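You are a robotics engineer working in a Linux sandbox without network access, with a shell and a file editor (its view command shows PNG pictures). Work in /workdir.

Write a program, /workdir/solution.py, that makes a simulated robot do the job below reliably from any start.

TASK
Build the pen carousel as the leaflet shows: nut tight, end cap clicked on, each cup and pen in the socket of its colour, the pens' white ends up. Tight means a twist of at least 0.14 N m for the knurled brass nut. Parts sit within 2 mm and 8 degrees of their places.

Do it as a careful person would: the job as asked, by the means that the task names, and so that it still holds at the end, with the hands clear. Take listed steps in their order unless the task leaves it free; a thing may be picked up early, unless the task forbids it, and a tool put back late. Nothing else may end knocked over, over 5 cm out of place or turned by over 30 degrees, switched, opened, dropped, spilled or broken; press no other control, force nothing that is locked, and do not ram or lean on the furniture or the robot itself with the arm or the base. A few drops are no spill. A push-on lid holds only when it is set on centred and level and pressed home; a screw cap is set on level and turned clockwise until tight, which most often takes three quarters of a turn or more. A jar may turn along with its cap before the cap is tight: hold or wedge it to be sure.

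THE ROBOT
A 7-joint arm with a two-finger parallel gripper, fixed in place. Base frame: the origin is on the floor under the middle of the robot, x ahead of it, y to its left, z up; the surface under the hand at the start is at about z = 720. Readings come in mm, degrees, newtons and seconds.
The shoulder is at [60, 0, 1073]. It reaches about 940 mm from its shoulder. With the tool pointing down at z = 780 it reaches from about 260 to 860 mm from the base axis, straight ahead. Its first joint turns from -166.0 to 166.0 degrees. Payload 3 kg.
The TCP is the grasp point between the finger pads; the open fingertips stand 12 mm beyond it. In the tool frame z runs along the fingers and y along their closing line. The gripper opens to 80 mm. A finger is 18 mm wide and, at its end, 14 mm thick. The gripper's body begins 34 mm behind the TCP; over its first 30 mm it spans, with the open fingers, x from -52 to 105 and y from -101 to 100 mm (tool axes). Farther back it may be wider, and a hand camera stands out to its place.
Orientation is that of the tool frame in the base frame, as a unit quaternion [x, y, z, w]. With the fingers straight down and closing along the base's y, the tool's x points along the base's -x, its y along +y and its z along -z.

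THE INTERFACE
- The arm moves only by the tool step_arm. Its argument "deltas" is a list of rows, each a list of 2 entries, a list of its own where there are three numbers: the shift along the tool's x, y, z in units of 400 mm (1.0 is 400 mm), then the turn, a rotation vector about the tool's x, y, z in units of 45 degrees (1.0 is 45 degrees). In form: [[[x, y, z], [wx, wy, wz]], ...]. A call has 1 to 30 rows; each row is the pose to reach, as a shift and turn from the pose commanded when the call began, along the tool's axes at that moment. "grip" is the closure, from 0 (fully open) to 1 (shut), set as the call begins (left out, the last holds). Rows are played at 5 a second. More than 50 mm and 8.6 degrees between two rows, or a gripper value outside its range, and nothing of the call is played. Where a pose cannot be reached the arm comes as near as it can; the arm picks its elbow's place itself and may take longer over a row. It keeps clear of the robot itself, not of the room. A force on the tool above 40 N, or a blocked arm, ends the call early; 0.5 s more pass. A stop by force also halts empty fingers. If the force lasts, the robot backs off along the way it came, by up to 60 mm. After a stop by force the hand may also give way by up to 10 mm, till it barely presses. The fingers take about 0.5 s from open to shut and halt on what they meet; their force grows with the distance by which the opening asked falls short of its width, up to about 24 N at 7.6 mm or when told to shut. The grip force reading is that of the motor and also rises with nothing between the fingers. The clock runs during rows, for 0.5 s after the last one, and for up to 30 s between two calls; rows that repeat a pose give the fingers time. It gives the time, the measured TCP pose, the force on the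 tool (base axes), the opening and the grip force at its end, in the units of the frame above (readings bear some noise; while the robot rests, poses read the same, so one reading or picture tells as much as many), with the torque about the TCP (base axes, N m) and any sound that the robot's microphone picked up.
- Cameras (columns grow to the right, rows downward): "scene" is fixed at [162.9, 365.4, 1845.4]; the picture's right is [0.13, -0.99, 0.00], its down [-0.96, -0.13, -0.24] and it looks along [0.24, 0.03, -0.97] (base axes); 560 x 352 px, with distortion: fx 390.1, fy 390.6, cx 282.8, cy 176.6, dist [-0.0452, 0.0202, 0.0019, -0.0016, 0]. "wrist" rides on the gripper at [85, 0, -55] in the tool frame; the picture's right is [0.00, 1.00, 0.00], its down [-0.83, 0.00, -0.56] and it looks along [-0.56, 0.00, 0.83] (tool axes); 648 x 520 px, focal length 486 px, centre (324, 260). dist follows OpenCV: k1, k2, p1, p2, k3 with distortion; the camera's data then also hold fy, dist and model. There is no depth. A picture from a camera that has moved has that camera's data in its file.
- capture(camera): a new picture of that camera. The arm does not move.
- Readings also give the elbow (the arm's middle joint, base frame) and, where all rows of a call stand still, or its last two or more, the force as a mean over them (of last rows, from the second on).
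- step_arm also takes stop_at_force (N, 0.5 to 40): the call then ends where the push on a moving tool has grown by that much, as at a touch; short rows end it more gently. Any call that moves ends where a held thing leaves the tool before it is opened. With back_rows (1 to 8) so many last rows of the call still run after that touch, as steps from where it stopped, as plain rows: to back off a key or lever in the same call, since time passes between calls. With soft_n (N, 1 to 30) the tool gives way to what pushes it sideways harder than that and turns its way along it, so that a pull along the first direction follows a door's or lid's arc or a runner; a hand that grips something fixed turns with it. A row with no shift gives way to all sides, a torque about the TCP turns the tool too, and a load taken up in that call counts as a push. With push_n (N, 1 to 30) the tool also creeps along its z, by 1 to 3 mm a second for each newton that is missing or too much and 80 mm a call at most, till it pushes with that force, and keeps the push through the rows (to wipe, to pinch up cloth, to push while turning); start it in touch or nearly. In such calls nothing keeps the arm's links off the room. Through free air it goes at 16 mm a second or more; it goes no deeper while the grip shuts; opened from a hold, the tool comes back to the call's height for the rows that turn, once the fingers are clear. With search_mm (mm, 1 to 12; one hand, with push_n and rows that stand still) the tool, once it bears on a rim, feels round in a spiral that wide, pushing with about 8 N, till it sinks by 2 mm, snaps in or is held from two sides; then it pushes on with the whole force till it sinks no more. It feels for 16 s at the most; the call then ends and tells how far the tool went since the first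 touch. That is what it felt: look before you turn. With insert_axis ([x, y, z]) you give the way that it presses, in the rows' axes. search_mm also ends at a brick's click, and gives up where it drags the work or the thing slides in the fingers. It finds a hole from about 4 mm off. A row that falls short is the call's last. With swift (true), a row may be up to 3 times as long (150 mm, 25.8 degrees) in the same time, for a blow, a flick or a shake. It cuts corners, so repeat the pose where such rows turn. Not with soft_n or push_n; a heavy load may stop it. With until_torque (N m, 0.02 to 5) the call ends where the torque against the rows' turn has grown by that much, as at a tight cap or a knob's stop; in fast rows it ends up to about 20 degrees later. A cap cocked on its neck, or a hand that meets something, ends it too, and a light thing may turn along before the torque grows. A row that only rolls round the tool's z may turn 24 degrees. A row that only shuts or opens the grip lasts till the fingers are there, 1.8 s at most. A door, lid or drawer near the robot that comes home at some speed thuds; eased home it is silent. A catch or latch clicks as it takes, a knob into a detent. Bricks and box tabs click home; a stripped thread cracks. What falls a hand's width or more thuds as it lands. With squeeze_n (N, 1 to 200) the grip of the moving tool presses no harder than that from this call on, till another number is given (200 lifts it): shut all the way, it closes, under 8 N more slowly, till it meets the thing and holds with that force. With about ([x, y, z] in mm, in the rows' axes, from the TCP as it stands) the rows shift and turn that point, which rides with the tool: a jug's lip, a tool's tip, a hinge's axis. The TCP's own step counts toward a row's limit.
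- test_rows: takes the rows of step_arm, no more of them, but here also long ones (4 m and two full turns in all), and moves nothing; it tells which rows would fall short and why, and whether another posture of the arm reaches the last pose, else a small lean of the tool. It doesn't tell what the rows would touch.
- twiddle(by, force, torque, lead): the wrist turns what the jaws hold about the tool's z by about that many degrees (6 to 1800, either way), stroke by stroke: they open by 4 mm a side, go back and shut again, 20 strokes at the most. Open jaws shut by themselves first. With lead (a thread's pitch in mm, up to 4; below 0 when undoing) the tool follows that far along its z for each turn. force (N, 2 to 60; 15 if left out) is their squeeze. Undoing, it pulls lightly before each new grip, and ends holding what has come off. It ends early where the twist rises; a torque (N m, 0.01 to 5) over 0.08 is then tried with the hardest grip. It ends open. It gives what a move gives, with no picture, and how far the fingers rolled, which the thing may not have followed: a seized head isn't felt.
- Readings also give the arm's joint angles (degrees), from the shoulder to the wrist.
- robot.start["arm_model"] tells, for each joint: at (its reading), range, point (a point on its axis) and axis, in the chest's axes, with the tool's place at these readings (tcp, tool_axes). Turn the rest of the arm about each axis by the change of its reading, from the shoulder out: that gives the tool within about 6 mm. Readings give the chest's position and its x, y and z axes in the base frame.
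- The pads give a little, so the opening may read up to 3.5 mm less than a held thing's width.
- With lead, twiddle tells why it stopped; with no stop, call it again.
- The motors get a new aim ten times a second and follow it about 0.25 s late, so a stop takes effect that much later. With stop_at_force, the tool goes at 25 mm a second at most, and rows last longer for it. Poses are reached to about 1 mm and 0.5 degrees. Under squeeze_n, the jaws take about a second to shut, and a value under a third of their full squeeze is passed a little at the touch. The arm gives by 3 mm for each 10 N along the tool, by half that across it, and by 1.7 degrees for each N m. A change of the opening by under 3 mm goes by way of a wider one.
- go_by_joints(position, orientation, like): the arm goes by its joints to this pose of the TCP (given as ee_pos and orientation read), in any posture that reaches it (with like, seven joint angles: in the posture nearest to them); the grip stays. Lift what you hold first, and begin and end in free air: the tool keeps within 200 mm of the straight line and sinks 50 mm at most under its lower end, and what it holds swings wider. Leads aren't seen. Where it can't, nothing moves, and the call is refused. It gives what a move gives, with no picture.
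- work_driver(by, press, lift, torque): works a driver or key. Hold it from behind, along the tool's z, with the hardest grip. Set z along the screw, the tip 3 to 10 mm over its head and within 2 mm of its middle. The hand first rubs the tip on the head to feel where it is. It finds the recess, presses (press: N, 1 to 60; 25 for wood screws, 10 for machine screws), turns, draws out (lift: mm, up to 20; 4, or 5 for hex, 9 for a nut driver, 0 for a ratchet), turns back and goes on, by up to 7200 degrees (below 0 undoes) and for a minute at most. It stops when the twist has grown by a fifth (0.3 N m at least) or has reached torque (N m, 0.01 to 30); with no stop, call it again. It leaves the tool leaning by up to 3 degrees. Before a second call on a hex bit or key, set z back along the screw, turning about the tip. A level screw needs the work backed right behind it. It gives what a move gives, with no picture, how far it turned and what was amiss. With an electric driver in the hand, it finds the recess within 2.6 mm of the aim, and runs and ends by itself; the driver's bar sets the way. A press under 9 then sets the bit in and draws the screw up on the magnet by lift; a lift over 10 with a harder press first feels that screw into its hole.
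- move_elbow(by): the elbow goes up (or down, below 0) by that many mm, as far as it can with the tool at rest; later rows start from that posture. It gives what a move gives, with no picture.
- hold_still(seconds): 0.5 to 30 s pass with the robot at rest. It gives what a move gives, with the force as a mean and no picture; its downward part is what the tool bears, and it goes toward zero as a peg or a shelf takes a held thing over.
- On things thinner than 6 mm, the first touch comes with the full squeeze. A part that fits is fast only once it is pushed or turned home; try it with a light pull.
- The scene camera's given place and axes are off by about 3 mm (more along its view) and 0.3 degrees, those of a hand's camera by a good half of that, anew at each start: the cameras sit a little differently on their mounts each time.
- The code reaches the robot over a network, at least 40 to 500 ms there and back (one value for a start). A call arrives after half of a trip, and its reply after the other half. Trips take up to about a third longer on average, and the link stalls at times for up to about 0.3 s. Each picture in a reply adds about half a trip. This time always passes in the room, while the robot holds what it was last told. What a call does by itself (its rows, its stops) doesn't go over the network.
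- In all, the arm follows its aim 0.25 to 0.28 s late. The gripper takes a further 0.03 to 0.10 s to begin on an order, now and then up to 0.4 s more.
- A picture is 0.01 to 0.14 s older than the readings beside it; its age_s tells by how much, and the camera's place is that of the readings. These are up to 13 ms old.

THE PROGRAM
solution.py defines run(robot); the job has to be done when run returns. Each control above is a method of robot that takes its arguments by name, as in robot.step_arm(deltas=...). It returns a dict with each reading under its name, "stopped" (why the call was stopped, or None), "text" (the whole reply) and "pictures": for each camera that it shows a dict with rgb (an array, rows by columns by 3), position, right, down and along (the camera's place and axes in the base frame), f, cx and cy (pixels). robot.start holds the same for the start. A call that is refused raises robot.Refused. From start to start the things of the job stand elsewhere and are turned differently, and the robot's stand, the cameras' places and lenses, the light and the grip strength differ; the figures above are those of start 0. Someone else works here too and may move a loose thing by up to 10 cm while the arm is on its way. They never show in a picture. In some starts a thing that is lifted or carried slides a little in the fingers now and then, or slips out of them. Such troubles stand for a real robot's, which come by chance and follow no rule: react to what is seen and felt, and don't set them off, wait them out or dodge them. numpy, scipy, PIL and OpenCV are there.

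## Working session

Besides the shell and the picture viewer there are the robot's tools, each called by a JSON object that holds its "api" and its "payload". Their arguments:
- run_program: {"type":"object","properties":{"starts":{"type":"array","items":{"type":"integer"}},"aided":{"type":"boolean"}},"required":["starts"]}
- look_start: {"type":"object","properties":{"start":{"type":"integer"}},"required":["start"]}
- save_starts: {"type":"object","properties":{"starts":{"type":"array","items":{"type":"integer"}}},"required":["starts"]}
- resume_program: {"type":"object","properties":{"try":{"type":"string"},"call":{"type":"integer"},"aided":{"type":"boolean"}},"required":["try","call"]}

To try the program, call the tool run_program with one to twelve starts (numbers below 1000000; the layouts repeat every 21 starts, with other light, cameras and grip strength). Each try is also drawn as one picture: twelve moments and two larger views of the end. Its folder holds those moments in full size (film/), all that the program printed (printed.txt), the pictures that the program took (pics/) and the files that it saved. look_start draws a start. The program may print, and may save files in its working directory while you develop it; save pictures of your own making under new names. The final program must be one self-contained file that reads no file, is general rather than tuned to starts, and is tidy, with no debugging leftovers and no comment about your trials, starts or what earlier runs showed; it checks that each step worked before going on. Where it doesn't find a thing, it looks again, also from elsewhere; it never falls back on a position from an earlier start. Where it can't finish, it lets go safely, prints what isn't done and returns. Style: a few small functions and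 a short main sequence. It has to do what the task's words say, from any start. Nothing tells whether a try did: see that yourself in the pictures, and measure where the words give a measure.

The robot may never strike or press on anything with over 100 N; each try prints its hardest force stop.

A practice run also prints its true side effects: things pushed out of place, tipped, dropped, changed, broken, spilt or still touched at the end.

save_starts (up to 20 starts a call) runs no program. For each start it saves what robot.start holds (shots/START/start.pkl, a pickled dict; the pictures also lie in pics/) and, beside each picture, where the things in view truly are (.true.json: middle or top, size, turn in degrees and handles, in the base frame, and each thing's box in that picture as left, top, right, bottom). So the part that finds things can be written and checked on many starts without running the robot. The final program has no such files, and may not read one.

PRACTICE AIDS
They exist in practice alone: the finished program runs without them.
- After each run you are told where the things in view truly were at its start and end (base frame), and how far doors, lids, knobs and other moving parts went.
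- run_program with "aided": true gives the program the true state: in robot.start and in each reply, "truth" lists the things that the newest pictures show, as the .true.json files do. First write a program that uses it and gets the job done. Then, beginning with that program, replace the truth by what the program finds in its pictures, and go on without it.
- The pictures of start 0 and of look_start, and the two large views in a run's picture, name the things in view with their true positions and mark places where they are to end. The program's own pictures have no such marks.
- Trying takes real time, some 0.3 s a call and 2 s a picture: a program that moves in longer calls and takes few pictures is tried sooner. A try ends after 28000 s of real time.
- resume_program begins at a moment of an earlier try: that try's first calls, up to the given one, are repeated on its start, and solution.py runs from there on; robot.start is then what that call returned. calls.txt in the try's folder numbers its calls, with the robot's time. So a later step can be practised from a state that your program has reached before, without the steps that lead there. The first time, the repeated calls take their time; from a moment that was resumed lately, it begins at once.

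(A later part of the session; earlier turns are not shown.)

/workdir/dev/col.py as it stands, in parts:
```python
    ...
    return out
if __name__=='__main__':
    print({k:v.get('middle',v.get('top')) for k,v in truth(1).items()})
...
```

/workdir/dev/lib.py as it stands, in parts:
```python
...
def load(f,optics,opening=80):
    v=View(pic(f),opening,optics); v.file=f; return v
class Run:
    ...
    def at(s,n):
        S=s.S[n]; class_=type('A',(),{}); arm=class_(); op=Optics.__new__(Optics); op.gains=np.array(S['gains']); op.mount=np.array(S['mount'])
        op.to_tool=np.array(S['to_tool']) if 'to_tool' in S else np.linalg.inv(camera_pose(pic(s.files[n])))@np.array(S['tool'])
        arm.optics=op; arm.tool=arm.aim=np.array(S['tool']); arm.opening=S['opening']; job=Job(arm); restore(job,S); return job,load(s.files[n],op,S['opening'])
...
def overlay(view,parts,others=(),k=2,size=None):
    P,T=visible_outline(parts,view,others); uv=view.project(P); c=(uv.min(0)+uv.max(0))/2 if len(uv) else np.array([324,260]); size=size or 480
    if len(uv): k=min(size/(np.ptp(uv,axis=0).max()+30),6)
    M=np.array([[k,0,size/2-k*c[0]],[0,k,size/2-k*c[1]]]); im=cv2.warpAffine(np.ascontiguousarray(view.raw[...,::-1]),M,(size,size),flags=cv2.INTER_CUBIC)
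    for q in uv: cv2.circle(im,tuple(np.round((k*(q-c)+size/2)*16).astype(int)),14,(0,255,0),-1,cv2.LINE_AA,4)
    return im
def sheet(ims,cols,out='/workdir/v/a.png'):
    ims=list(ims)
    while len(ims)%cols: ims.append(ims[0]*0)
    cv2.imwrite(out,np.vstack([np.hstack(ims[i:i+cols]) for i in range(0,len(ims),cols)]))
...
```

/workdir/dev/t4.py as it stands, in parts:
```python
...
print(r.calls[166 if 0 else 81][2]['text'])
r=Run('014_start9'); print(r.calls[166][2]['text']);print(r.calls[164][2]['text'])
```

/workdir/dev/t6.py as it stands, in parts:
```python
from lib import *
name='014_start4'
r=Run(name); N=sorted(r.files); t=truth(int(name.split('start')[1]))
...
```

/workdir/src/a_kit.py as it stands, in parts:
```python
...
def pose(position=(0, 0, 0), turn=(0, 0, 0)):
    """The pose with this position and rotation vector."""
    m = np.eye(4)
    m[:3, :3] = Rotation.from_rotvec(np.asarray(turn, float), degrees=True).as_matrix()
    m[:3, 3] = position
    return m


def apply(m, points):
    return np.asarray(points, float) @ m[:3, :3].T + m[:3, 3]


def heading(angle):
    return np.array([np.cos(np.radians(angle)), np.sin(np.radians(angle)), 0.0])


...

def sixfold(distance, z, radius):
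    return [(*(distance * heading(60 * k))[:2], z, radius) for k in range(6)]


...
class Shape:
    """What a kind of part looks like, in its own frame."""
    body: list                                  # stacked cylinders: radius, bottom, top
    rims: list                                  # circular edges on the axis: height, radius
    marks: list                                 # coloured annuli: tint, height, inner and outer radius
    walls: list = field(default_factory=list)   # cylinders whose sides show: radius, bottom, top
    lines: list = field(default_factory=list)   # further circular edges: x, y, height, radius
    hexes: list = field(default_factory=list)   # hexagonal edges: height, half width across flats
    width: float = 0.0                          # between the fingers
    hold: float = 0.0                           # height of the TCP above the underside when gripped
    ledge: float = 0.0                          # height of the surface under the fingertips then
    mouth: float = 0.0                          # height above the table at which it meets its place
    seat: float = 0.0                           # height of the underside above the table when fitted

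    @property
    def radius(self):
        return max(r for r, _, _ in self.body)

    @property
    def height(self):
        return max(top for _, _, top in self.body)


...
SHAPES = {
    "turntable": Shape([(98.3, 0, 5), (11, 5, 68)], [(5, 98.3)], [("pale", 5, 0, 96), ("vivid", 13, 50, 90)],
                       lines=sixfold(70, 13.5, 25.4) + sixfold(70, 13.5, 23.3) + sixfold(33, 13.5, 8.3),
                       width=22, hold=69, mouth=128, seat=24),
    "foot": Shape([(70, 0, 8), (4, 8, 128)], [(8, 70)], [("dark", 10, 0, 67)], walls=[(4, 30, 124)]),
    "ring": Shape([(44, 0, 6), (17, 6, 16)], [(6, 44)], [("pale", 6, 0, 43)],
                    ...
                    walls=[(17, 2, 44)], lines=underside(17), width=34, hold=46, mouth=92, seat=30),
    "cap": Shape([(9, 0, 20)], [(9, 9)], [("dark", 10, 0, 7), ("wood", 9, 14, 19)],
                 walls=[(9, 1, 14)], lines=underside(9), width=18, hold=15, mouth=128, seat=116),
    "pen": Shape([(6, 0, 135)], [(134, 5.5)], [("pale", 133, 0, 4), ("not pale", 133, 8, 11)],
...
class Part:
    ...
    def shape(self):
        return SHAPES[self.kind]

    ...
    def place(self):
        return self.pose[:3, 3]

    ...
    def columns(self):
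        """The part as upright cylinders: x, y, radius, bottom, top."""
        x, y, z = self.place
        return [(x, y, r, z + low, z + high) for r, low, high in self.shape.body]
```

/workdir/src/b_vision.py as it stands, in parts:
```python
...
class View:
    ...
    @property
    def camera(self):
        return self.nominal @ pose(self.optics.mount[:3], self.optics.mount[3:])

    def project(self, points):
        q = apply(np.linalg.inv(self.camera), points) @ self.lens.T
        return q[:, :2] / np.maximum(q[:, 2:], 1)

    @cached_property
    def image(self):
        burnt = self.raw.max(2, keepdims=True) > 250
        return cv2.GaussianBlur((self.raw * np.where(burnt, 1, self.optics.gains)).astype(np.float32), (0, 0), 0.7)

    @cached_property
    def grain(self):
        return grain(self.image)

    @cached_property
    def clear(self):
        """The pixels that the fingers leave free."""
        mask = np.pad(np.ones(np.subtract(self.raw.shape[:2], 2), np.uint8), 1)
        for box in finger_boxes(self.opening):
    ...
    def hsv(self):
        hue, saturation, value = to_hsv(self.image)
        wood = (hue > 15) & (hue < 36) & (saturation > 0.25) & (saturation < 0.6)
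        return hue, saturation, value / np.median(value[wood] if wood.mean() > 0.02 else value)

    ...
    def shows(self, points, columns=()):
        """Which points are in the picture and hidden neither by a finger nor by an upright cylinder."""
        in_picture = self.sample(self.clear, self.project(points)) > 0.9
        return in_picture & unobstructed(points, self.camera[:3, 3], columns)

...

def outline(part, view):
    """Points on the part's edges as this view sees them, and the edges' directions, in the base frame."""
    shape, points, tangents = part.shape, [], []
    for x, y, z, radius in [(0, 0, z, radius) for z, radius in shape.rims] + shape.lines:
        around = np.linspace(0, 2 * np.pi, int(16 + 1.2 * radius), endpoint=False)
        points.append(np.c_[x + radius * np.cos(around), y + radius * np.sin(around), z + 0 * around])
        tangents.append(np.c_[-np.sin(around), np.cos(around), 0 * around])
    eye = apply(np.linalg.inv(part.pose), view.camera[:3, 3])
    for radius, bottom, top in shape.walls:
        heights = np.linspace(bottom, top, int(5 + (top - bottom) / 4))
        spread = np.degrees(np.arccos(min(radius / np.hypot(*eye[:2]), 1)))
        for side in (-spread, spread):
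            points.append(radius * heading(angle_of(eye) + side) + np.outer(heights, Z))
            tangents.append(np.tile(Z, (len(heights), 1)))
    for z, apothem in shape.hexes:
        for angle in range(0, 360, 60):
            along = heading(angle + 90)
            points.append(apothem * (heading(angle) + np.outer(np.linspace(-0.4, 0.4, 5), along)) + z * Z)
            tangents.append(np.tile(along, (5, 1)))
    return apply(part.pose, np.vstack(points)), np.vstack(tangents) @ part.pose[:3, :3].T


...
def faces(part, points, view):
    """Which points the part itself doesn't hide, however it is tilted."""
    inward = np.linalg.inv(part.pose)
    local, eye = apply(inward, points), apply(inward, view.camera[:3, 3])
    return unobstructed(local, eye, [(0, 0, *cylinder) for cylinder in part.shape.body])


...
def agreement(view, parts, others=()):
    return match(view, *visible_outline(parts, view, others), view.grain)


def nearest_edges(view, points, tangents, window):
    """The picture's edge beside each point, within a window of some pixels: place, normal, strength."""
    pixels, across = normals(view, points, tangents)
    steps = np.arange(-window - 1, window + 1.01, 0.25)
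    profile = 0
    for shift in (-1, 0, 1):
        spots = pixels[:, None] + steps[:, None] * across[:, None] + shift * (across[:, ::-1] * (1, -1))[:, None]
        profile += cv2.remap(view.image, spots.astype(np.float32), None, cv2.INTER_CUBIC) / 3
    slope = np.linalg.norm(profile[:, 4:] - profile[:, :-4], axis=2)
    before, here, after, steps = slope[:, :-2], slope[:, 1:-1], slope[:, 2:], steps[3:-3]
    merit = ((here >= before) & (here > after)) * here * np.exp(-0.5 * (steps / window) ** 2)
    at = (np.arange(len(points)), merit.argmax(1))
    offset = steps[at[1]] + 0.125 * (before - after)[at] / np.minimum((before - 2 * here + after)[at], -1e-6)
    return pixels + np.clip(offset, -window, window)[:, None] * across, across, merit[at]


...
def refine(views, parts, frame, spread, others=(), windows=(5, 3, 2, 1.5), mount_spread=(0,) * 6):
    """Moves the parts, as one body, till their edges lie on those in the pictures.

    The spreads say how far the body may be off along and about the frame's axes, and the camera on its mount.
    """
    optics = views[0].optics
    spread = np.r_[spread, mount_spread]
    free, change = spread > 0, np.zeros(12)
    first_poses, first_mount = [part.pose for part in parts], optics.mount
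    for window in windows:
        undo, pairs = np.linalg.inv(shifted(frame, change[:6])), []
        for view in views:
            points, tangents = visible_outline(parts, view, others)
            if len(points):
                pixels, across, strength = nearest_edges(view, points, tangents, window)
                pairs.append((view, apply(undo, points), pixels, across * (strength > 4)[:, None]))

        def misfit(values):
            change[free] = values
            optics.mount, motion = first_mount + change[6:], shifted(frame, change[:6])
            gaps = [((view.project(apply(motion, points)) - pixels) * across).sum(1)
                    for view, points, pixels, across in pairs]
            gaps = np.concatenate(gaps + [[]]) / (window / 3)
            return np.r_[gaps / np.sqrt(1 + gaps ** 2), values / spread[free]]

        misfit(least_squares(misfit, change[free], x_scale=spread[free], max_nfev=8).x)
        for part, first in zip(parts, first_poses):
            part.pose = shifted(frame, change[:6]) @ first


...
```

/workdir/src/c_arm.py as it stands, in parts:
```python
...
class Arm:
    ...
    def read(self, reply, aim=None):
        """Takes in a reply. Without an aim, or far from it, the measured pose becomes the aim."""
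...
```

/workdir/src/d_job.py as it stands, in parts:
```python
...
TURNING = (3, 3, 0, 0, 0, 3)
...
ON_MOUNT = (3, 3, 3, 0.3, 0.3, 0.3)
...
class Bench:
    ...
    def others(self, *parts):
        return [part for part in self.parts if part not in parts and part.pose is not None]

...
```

View /workdir/v/a.png

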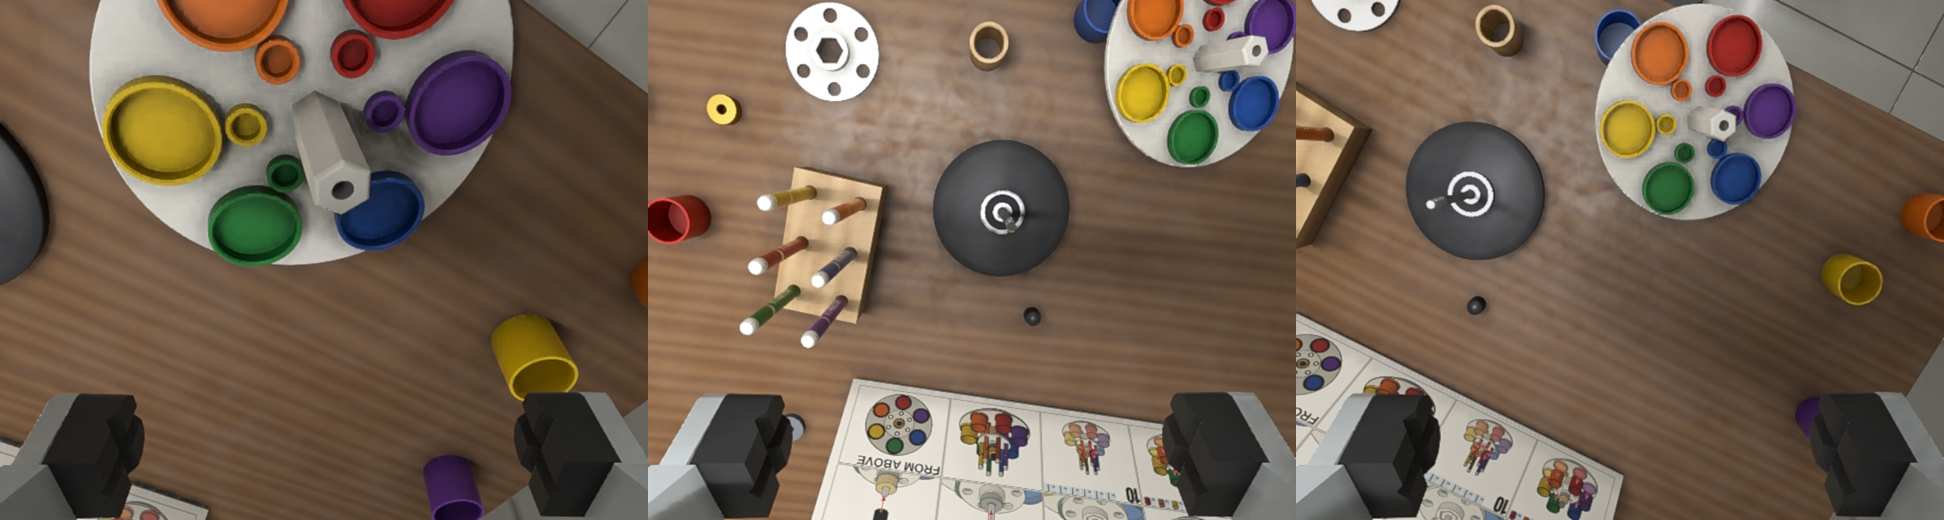

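```bash
cd /workdir/dev; export OMP_NUM_THREADS=1; sed -n '/> fit  ring/,/< locate ring.*XX/p' ../runs/014_start3/log.txt | head -64| cut -c1-230 | grep -v "test None"; grep -h "measure_held" ../runs/014_start3/log.txt | cut -c1-120; grep -B8 -A3 "left the tool" ../runs/012_start3/log.txt | cut -c1-200
```

```text
 128 > fit  ring[358.5 357.3 720. ]0.0 t=222
 128  > pick  ring[358.5 357.3 720. ]0.0 t=222
 129   < first_in_reach  = [358.5 357.3 739.7]roll32tilt-0.0 clear 15.0 
 130   . step7 {'grip': 0.0} [359.2, 356.8, 904.1] F[0.5, -0.2, -0.6] w79.9 
 131   . step2  [359.0, 357.3, 894.4] F[0.6, 0.9, 0.5] w79.9 
 132   PIC
 132   < locate ring[360.6 359.3 720. ]18.3 = True  [0.98]
 133   . step6 {'grip': 0.41} [360.4, 358.4, 757.9] F[0.1, -0.4, -0.3] w47.2 
 134   PIC
 135    . step2  [360.9, 359.0, 753.3] F[1.2, 0.2, -0.2] w47.2 
 136    . step4 {'stop_at_force': 8} [360.6, 359.0, 743.3] F[-0.2, 0.2, 0.0] w47.2 
 137    . step4 {'stop_at_force': 5} [359.9, 358.4, 740.0] F[-0.1, 0.0, -0.7] w47.2 
 138    . step1 {'grip': 1.0} [359.9, 358.4, 740.1] F[-0.2, 0.3, 0.6] w35.9 
 138   < take ring[360.4 358.8 720. ]18.2 = True  [0.95]
 138  < pick ring[360.4 358.8 720. ]18.2 = None  
 138  > insert  t=236
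 139    < first_in_reach  = [477.7 510.4 816.1]roll52tilt-0.1 clear 40.0 
 139   < best_turn  =   
 140   . step6  [359.9, 357.6, 879.9] F[-0.5, 1.2, 0.3] w0.0 stopped in row 6: the held thing left the tool; the commanded pose is now the measured one
 140   ! insert Slipped('it slipped out of the fingers')
 140  ! fit Slipped('it slipped out of the fingers')
 141 . step1 {'grip': 0.0} [359.6, 357.3, 880.0] F[0.3, -0.4, -0.3] w80.2 
 141 > search  ring[359.9 357.6 720. ]0.0 t=239
 142  . step8  [359.5, 357.9, 1098.6] F[-0.1, -0.1, -0.7] w80.2 
 143  . step9 {'grip': 0.0} [152.1, 510.3, 1143.2] F[0.2, 0.3, 0.1] w80.2 
 144  PIC
 145  . step7 {'grip': 0.0} [320.2, 448.8, 1142.4] F[0.8, 0.6, 0.1] w80.2 
 146  PIC
 147  . step7 {'grip': 0.0} [457.0, 331.2, 1145.3] F[0.1, 0.6, 0.9] w80.2 
 148  PIC
 149  . step7 {'grip': 0.0} [548.5, 175.4, 1145.6] F[-0.1, 0.1, -0.9] w80.2 
 150  PIC
 150  < identify  = []  
 150 < search ring[378.5 319.4 720. ]0.0 = None  
 150 > fit  ring[378.5 319.4 720. ]0.0 t=250
 150  > pick  ring[378.5 319.4 720. ]0.0 t=250
 151   < first_in_reach  = [378.5 319.4 739.7]roll-0tilt-0.0 clear 16.7 
 152   . step8 {'grip': 0.0} [379.3, 318.8, 1143.8] F[-0.4, 0.5, 1.1] w80.2 
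 153   . step8  [378.1, 319.2, 895.2] F[0.4, -0.9, 0.3] w80.2 
 154   PIC
 154   < locate ring[378.3 317.9 720. ]-19.0 = True  [0.98]
 155   . step6 {'grip': 0.41} [377.4, 317.9, 760.5] F[0.0, 0.3, -0.6] w47.0 
 156   PIC
 157    . step2  [377.7, 318.4, 754.6] F[0.6, 0.8, -0.2] w47.0 
 158    . step4 {'stop_at_force': 8} [378.1, 318.8, 742.0] F[-0.8, -0.1, -0.4] w47.0 
 159    . step3 {'stop_at_force': 5} [378.0, 318.7, 739.9] F[0.3, 0.4, 0.3] w47.0 
 160    . step1 {'grip': 1.0} [378.1, 318.6, 739.8] F[0.4, -0.1, 0.0] w36.0 
 160   < take ring[378.  317.9 720. ]-19.0 = True  [0.95]
 160  < pick ring[378.  317.9 720. ]-19.0 = None  
 160  > insert  t=267
 161    < first_in_reach  = [478.  511.2 816. ]roll-8tilt-0.1 clear 40.0 
 161   < best_turn  =   
 162   . step6  [377.5, 318.4, 881.5] F[-0.3, 1.4, -1.0] w36.0 
 163   . step8  [477.1, 511.7, 882.9] F[-0.5, 0.5, -1.1] w36.0 
 164   PIC
 164   < measure_held  = True in_tool [ 0.17 -1.   19.68] axis [0.2 0.3] [0.73, 0.73]
 164   < measure_carousel  = True turntable[477.3 511.7 744. ]38.4 [0.79, 0.85]
 165   . step3  [477.0, 513.4, 837.9] F[-0.9, 0.2, -0.6] w36.0 
 166   PIC
 166   < measure_held  = True in_tool [ 0.21 -0.99 19.65] axis [0.1 0.3] [0.7, 0.7]
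  72   < measure_held  = True in_tool [-1.14 -0.93 12.77] axis [0.3 0.2] [0.91, 0.91]
  74   < measure_held  = True in_tool [-1.07 -0.94 12.73] axis [0.3 0.2] [0.88, 0.88]
  95   < measure_held  = True in_tool [-1.16 -0.48 69.56] axis [0.9 0.3] [0.67, 0.67]
  97   < measure_held  = True in_tool [-1.16 -0.41 69.59] axis [0.9 0.2] [0.66, 0.66]
 119   < measure_held  = True in_tool [-2.69 -0.56 46.74] axis [ 1.1 -0.4] [0.73, 0.73]
 121   < measure_held  = True in_tool [-2.41 -0.49 46.62] axis [ 1.  -0.5] [0.78, 0.78]
 164   < measure_held  = True in_tool [ 0.17 -1.   19.68] axis [0.2 0.3] [0.73, 0.73]
 166   < measure_held  = True in_tool [ 0.21 -0.99 19.65] axis [0.1 0.3] [0.7, 0.7]
 188   < measure_held  = True in_tool [-2.83 -0.8  14.85] axis [1.5 0.3] [0.65, 0.65]
 190   < measure_held  = True in_tool [-3.23 -0.79 15.11] axis [1.8 0.3] [0.64, 0.64]
 197   < measure_held  = True in_tool [-3.11 -0.77 15.03] axis [1.8 0.2] [0.69, 0.69]
 219   < measure_held  = True in_tool [-3.46 -0.75 14.89] axis [1.6 0.1] [0.69, 0.69]
 221   < measure_held  = True in_tool [-3.55 -0.75 14.92] axis [1.7 0.3] [0.65, 0.65]
 250   < measure_held  = False in_tool [-7.94 -0.21 28.77] axis [7.2 0.1] [0.41, 0.29]
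 274   < measure_held  = True in_tool [-11.95  -0.45  28.13] axis [15.8  0.4] [0.14, 0.49]
 276   < measure_held  = True in_tool [ 4.86 -0.56 42.73] axis [0.2 0.5] [0.17, 0.52]
 278   < measure_held  = True in_tool [23.91 -1.18 46.42] axis [-14.3   1.1] [-0.28, 0.42]
 280   < measure_held  = True in_tool [44.62 -1.21 51.14] axis [-28.8   1.1] [0.01, 0.42]
 282   < measure_held  = False in_tool [46.42 -0.95 38.93] axis [-38.2   1. ] [0.25, 0.21]
  79    . step1  [423.6, 238.1, 733.1] F[0.1, -0.1, 0.2] w56.2 
  80    . step1 {'grip': 1.0} [424.1, 238.3, 733.0] F[0.4, -0.4, 0.1] w43.5 
  80   < take bearing[423.5 237.5 720. ]2.3 = True 
  80  < pick bearing[423.5 237.5 720. ]2.3 = None 
  80  > insert  t=132
  81     test None
  81    < first_in_reach  = [477.5 512.7 816. ]roll44tilt0.1 clear 40.0
  81   < best_turn  = 22.50 
  82   . step6  [422.9, 237.7, 888.8] F[0.2, 0.6, -1.4] w0.0 stopped in row 6: the held thing left the tool; the commanded pose is now the measured one
  82   ! insert Trouble('the arm was stopped: stopped in row 6: the held thing left the tool; the commanded pose is now the measured one')
  82  ! fit Trouble('the arm was stopped: stopped in row 6: the held thing left the tool; the commanded pose is now the measured one')
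```

```bash
cd /workdir/dev; export OMP_NUM_THREADS=1; python3 - <<'E'
from lib import *
r=Run('014_start0')
a=cv2.imread(r.files[68]); job,v=r.at(68); s=(np.clip(v.hsv[1],0,1)*255).astype(np.uint8)
ch=np.clip((v.image.max(2)-v.image.min(2))*1.5,0,255).astype(np.uint8)
mn=np.clip(v.image.min(2),0,255).astype(np.uint8)
g=lambda x: cv2.cvtColor(x,cv2.COLOR_GRAY2BGR)
job,v2=r.at(124); 
sheet([a,g(s),g(mn),cv2.imread(r.files[124]),g((np.clip(v2.hsv[1],0,1)*255).astype(np.uint8)),g(np.clip(v2.image.min(2),0,255).astype(np.uint8))],3)
E
```

```text
(no output)
```

View /workdir/v/a.png

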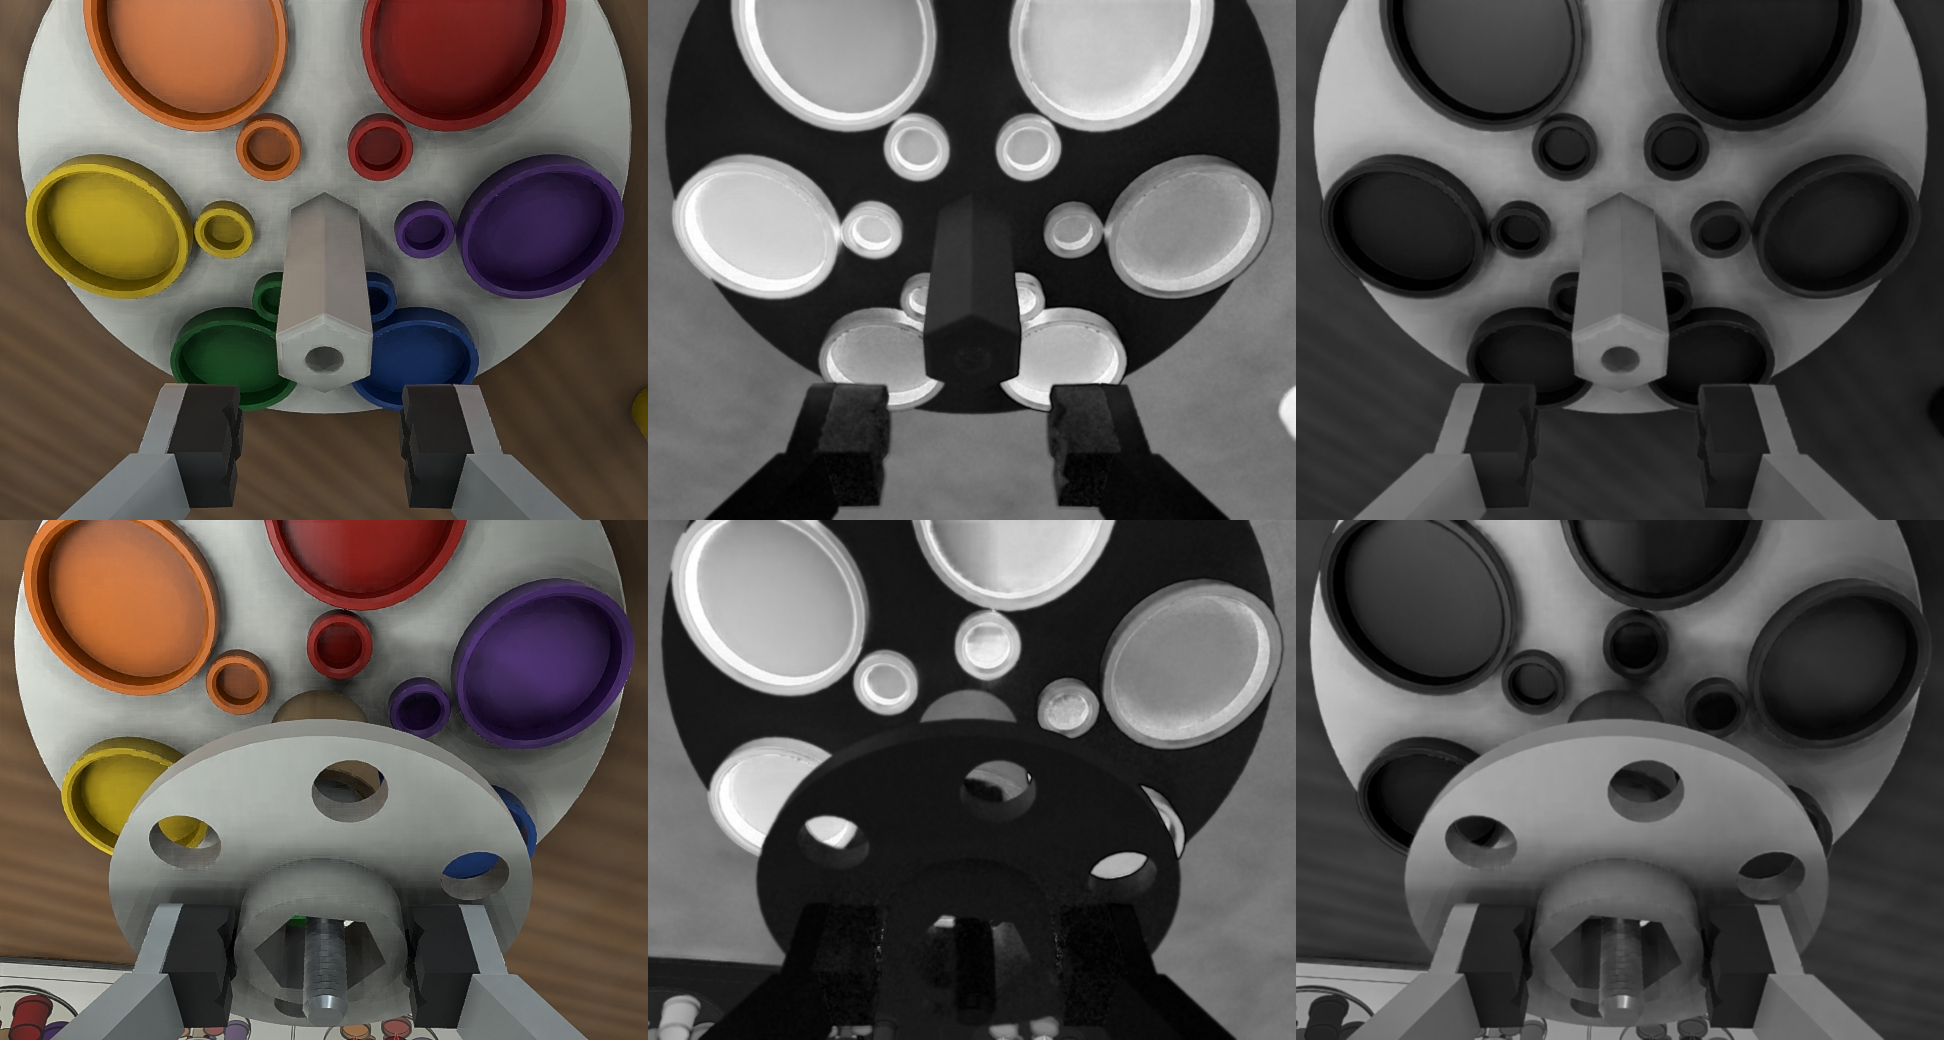

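```bash
cd /workdir; export OMP_NUM_THREADS=1; grep -n "^def \|^class " src/a_kit.py | head -30; cat > dev/ed.py <<'E'
import glob
def sub(a,b,n=1):
    fs=[f for f in sorted(glob.glob('/workdir/src/*.py')) if a in open(f).read()]
    assert len(fs)==1,(a,fs); s=open(fs[0]).read(); assert s.count(a)==n,(a,s.count(a)); open(fs[0],'w').write(s.replace(a,b))
E
cd dev; python3 - <<'E'
from ed import sub
sub('''    hexes: list = field(default_factory=list)   # hexagonal edges: height, half width across flats
''','''    hexes: list = field(default_factory=list)   # hexagonal edges: height, half width across flats
    bosses: list = field(default_factory=list)  # cylinders that show only in outline: x, y, radius, bottom, top
''')
sub('''def sixfold(distance, z, radius):
    return [(*(distance * heading(60 * k))[:2], z, radius) for k in range(6)]''','''def sixfold(distance, *sizes):
    return [(*(distance * heading(60 * k))[:2], *sizes) for k in range(6)]''')
sub('''lines=sixfold(70, 13.5, 25.4) + sixfold(70, 13.5, 23.3) + sixfold(33, 13.5, 8.3),''','''lines=[(0, 0, 68, 4.4)], bosses=sixfold(70, 25.6, 5, 13) + sixfold(33, 9, 5, 13),''')
sub('''    eye = apply(np.linalg.inv(part.pose), view.camera[:3, 3])
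    for radius, bottom, top in shape.walls:''','''    eye = apply(np.linalg.inv(part.pose), view.camera[:3, 3])
    for x, y, radius, bottom, top in shape.bosses:
        ring, along = circle(radius)
        far = ring @ (eye - (x, y, 0)) < radius ** 2
        points.append(ring + (x, y, 0) + np.outer(np.where(far, top, bottom), Z))
        tangents.append(along)
    for radius, bottom, top in shape.walls:''')
sub('''        around = np.linspace(0, 2 * np.pi, int(16 + 1.2 * radius), endpoint=False)
        points.append(np.c_[x + radius * np.cos(around), y + radius * np.sin(around), z + 0 * around])
        tangents.append(np.c_[-np.sin(around), np.cos(around), 0 * around])
''','''        ring, along = circle(radius)
        points.append(ring + (x, y, z))
        tangents.append(along)
''')
sub('''def outline(part, view):''','''def circle(radius):
    """Points on a level circle, and its direction at each."""
    around = np.linspace(0, 2 * np.pi, int(16 + 1.2 * radius), endpoint=False)
    cos, sin = np.cos(around), np.sin(around)
    return radius * np.c_[cos, sin, 0 * cos], np.c_[-sin, cos, 0 * cos]


def outline(part, view):''')
sub('''[(0, 0, *cylinder) for cylinder in part.shape.body])''','''[(0, 0, *cylinder) for cylinder in part.shape.body] + part.shape.bosses)''')
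sub('''def nearest_edges(view, points, tangents, window):''','''def nearest_edges(view, layer, points, tangents, window):''')
sub('''cv2.remap(view.image, spots.astype(np.float32), None, cv2.INTER_CUBIC) / 3''','''np.atleast_3d(cv2.remap(layer, spots.astype(np.float32), None, cv2.INTER_CUBIC)) / 3''')
sub('''                pixels, across, strength = nearest_edges(view, points, tangents, window)''','''                layer = view.paleness if parts[0].shape.bosses else view.image
                pixels, across, strength = nearest_edges(view, layer, points, tangents, window)''')
sub('''    @cached_property
    def grain(self):''','''    @cached_property
    def paleness(self):
        return self.image.min(2)

    @cached_property
    def grain(self):''')
sub('''    "cap": Shape([(9, 0, 20)], [(9, 9)], [("dark", 10, 0, 7), ("wood", 9, 14, 19)],
                 walls=[(9, 1, 14)]''','''    "cap": Shape([(9, 0, 14), (4, 14, 19)], [(15.3, 8.1)], [("dark", 15, 0, 7), ("wood", 12, 14, 19)],
                 walls=[(9, 1, 13)]''')
E
cat > geo.py <<'E'
# fits shape parameters together with poses and mounts
from lib import *
def fit_shape(kind,make,p0,sets,steps,free_mount=True,windows=(4,2.5,2,1.5,1.5)):
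    # sets: list of (views, part, others)
    p=np.array(p0,float); n=len(p); base=[(s[1].pose.copy(),s[0][0].optics.mount.copy()) for s in sets]; x=np.r_[p,np.zeros(9*len(sets))]
    def put(x):
        SHAPES[kind]=make(*x[:n])
        for i,(vs,part,oth) in enumerate(sets):
            d=x[n+9*i:n+9*i+9]; part.pose=base[i][0]@pose((d[0],d[1],0),d[2]*Z); vs[0].optics.mount=base[i][1]+d[3:]*free_mount
    for w in windows:
        put(x); pairs=[]
        for vs,part,oth in sets:
            for v in vs:
                P,T=outline(part,v); seen=v.shows(P,[(a,b,r+1.5,l-1,h+1) for q in oth for a,b,r,l,h in q.columns()])&faces(part,P,v)
                if seen.sum()<3: continue
                px,ac,st=nearest_edges(v,v.paleness if part.shape.bosses else v.image,P[seen],T[seen],w); pairs.append((v,part,seen,px,ac*(st>4)[:,None]))
        def f(x):
            put(x); g=np.concatenate([((v.project(outline(part,v)[0][seen])-px)*ac).sum(1) for v,part,seen,px,ac in pairs])/(w/3)
            return np.r_[g/np.sqrt(1+g*g),(x[:n]-p)/2,x[n:]/np.tile([3,3,3,3,3,3,.5,.5,.5],len(sets))]
        r=least_squares(f,x,max_nfev=5,diff_step=None); x=r.x
    put(x); print(kind,x[:n].round(2),'rms',np.sqrt((r.fun**2).mean()).round(2)); return x
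def calib_set(name):
    r=Run(name); N=sorted(r.files)
    k=[i for i,n in enumerate(N) if np.any(r.S[n]['mount'])][0]; cal=N[k:k+4]
    h=[n for n in N if r.S[n]['held']=='turntable'][0]; near=N[N.index(h)-2:N.index(h)]
    job,_=r.at(cal[0]); op=job.arm.optics; tt=job.turntable
    return r,job,[load(r.files[n],op,r.S[n]['opening']) for n in cal+near]
if __name__=='__main__':
    import dataclasses
    _c=circle
    def circle(radius):
        p,t=_c({True:98,False:25 if radius>15 else 9 if radius>6.5 else 4}[radius>60]); return p/np.linalg.norm(p[0])*radius,t
    sets=[]
    for name in ('014_start0','014_start3','014_start4','014_start9'):
        r,job,vs=calib_set(name); tt=job.turntable; refine(vs,[tt],tt.pose,TURNING,job.others(tt),(8,5,3,2),ON_MOUNT); sets.append((vs,tt,job.others(tt))); print(vs[0].optics.mount.round(2),tt.place.round(2))
    S0=SHAPES['turntable']
    def make(R,h,rc,tc,rp,tp,hz,hr,dc,dp): return dataclasses.replace(S0,body=[(R,0,h),(11,h,hz)],rims=[(h,R)],lines=[(0,0,hz,hr)],bosses=sixfold(70,rc,h,tc)+sixfold(dp,rp,h,tp))
    fit_shape('turntable',make,[98.3,5,25.6,13,9,13,68,4.4,70,33],sets,0)
    for vs,tt,o in sets: print(vs[0].optics.mount.round(2),tt.place.round(2),[round(agreement(v,[tt],o),2) for v in vs])
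    sheet([overlay(s[0][5],[s[1]],s[2],size=700) for s in sets[1:3]],2)
E
time python3 geo.py
```

```text
22:def pose(position=(0, 0, 0), turn=(0, 0, 0)):
30:def apply(m, points):
34:def heading(angle):
38:def angle_of(vector):
42:def wrap(angle, period=360.0):
46:def raised(m, by):
50:def sixfold(distance, z, radius):
57:class Shape:
80:def underside(radius):
128:class Part:
[-0.17  2.2  -0.28 -0.22  0.35 -0.48] [272.99 718.07 720.  ]
[-2.31  1.98 -0.67 -0.13  0.38 -0.63] [285.79 654.61 720.  ]
[-0.41  1.39  0.33  0.11 -0.07  0.34] [588.01 314.54 720.  ]
[0.2  0.12 0.57 0.04 0.15 0.32] [560.86 490.7  720.  ]Traceback (most recent call last):
  File "/workdir/dev/geo.py", line 38, in <module>
    fit_shape('turntable',make,[98.3,5,25.6,13,9,13,68,4.4,70,33],sets,0)
    ~~~~~~~~~^^^^^^^^^^^^^^^^^^^^^^^^^^^^^^^^^^^^^^^^^^^^^^^^^^^^^^^^^^^^
  File "/workdir/dev/geo.py", line 20, in fit_shape
    r=least_squares(f,x,max_nfev=5,diff_step=None); x=r.x
    return func(*args, **kwargs)
    result = trf(vector_fun.fun, vector_fun.jac, x0, f0, J0, lb, ub, ftol, xtol,
                 gtol, max_nfev, x_scale, loss_function, tr_solver,
                 tr_options.copy(), verbose, callback=callback_wrapped)
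    return trf_no_bounds(
        fun, jac, x0, f0, J0, ftol, xtol, gtol, max_nfev, x_scale,
        loss_function, tr_solver, tr_options, verbose, callback=callback)
    f_new = fun(x_new)
    self._update_fun()
    ~~~~~~~~~~~~~~~~^^
    self.f = self.fun_wrapped(xp_copy(self.x))
             ~~~~~~~~~~~~~~~~^^^^^^^^^^^^^^^^^
    return np.atleast_1d(self.fun(x))
                         ~~~~~~~~^^^
    return self.f(x, *self.args, **self.kwargs)
           ~~~~~~^^^^^^^^^^^^^^^^^^^^^^^^^^^^^^
  File "/workdir/dev/geo.py", line 18, in f
    put(x); g=np.concatenate([((v.project(outline(part,v)[0][seen])-px)*ac).sum(1) for v,part,seen,px,ac in pairs])/(w/3)
                                          ~~~~~~~~~~~~~~~~~~^^^^^^
IndexError: boolean index did not match indexed array along axis 0; size of axis is 592 but size of corresponding boolean axis is 586

real	0m7.654s
user	0m7.306s
sys	0m0.344s
```

View /workdir/v/a.png

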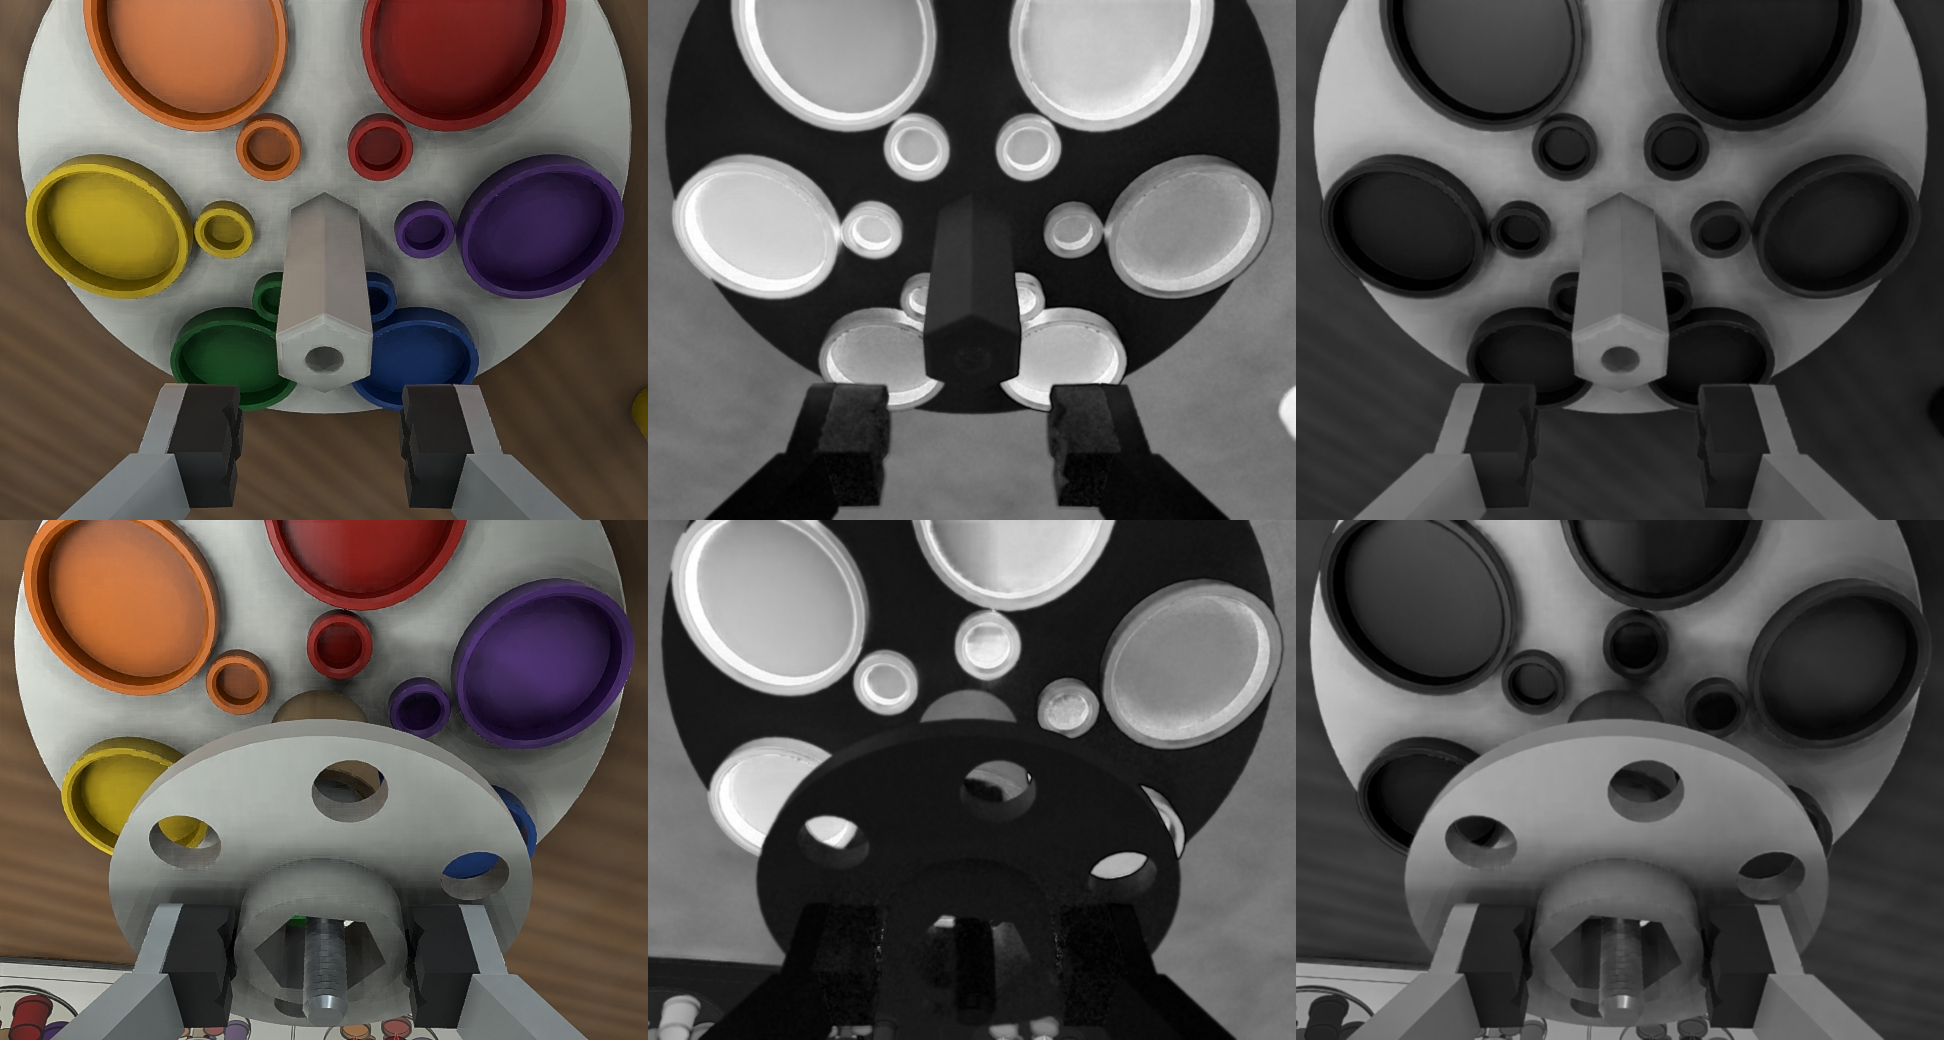

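```bash
cd /workdir/dev; export OMP_NUM_THREADS=1; python3 - <<'E'
s=open('geo.py').read()
s=s.replace('''    _c=circle
    def circle(radius):
        p,t=_c({True:98,False:25 if radius>15 else 9 if radius>6.5 else 4}[radius>60]); return p/np.linalg.norm(p[0])*radius,t
''','')
s=s.replace('''def fit_shape''','''import lib,dataclasses
_c=circle
def _circle(radius):
    p,t=_c(98 if radius>60 else 25); return p/np.linalg.norm(p[0])*radius,t
lib.circle=_circle
def fit_shape''',1)
open('geo.py','w').write(s)
E
time python3 geo.py
```

```text
[-0.27  2.2  -0.22 -0.23  0.39 -0.55] [272.99 718.06 720.  ]
[-2.41  2.   -0.7  -0.13  0.4  -0.65] [285.82 654.55 720.  ]
[-0.41  1.46  0.35  0.13 -0.08  0.38] [587.98 314.53 720.  ]
[0.34 0.1  0.59 0.03 0.12 0.33] [560.85 490.69 720.  ]
turntable [97.47  4.1  25.39 11.59  9.53  9.65 65.96  4.39 70.   33.01] rms 0.49
[-0.75  1.07  1.82 -0.22  0.58 -0.82] [272.97 718.04 720.  ] [0.89, 0.9, 0.9, 0.88, 0.91, 0.91]
[-4.51  0.7   1.77 -0.16  1.37 -2.23] [285.62 654.62 720.  ] [0.88, 0.88, 0.9, 0.88, 0.89, 0.88]
[ 1.33  0.48  2.24  0.17 -0.74  1.28] [588.03 314.52 720.  ] [0.87, 0.88, 0.91, 0.86, 0.88, 0.87]
[ 2.34 -0.77  2.57  0.1  -0.65  1.51] [560.92 490.72 720.  ] [0.87, 0.87, 0.89, 0.86, 0.89, 0.88]
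real	1m8.135s
user	1m7.672s
sys	0m0.448s
```

```bash
cd /workdir/dev; export OMP_NUM_THREADS=1; python3 - <<'E'
s=open('geo.py').read()
s=s.replace("for n in cal+near]","for n in cal+near+N[:12]]")
s=s.replace("def make(R,h,rc,tc,rp,tp,hz,hr,dc,dp):","def make(R,rc,tc,rp,tp,hr,h=6,hz=68,dp=33):").replace("[98.3,5,25.6,13,9,13,68,4.4,70,33]","[97.5,25.4,13.6,9.5,11.7,4.4]")
s=s.replace("for v in vs])\n    sheet","for v in vs[:6]])\n    sheet")
open('geo.py','w').write(s)
E
time python3 geo.py
```

```text
[ 0.46  2.46  0.05 -0.16  0.11 -0.16] [273.05 718.07 720.  ]
[-1.59  2.27 -0.05 -0.04  0.11 -0.12] [285.86 654.68 720.  ]
[-0.92  1.45  0.38  0.13  0.1   0.13] [588.   314.53 720.  ]
[-0.03  0.25  0.68  0.07  0.27  0.07] [560.84 490.69 720.  ]
turntable [97.62 25.33 13.66  9.48 11.72  4.35] rms 0.53
[ 0.4   2.32  0.22 -0.18  0.12 -0.15] [273.05 718.03 720.  ] [0.89, 0.9, 0.9, 0.89, 0.91, 0.91]
[-1.41  2.    0.13 -0.08  0.08 -0.1 ] [285.87 654.68 720.  ] [0.88, 0.88, 0.9, 0.88, 0.89, 0.88]
[-0.99  1.45  0.5   0.13  0.11  0.13] [588.03 314.48 720.  ] [0.88, 0.88, 0.91, 0.87, 0.89, 0.87]
[-0.02  0.24  0.88  0.08  0.27  0.09] [560.84 490.68 720.  ] [0.88, 0.87, 0.9, 0.86, 0.9, 0.89]
real	2m9.309s
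user	2m7.924s
sys	0m1.013s
```

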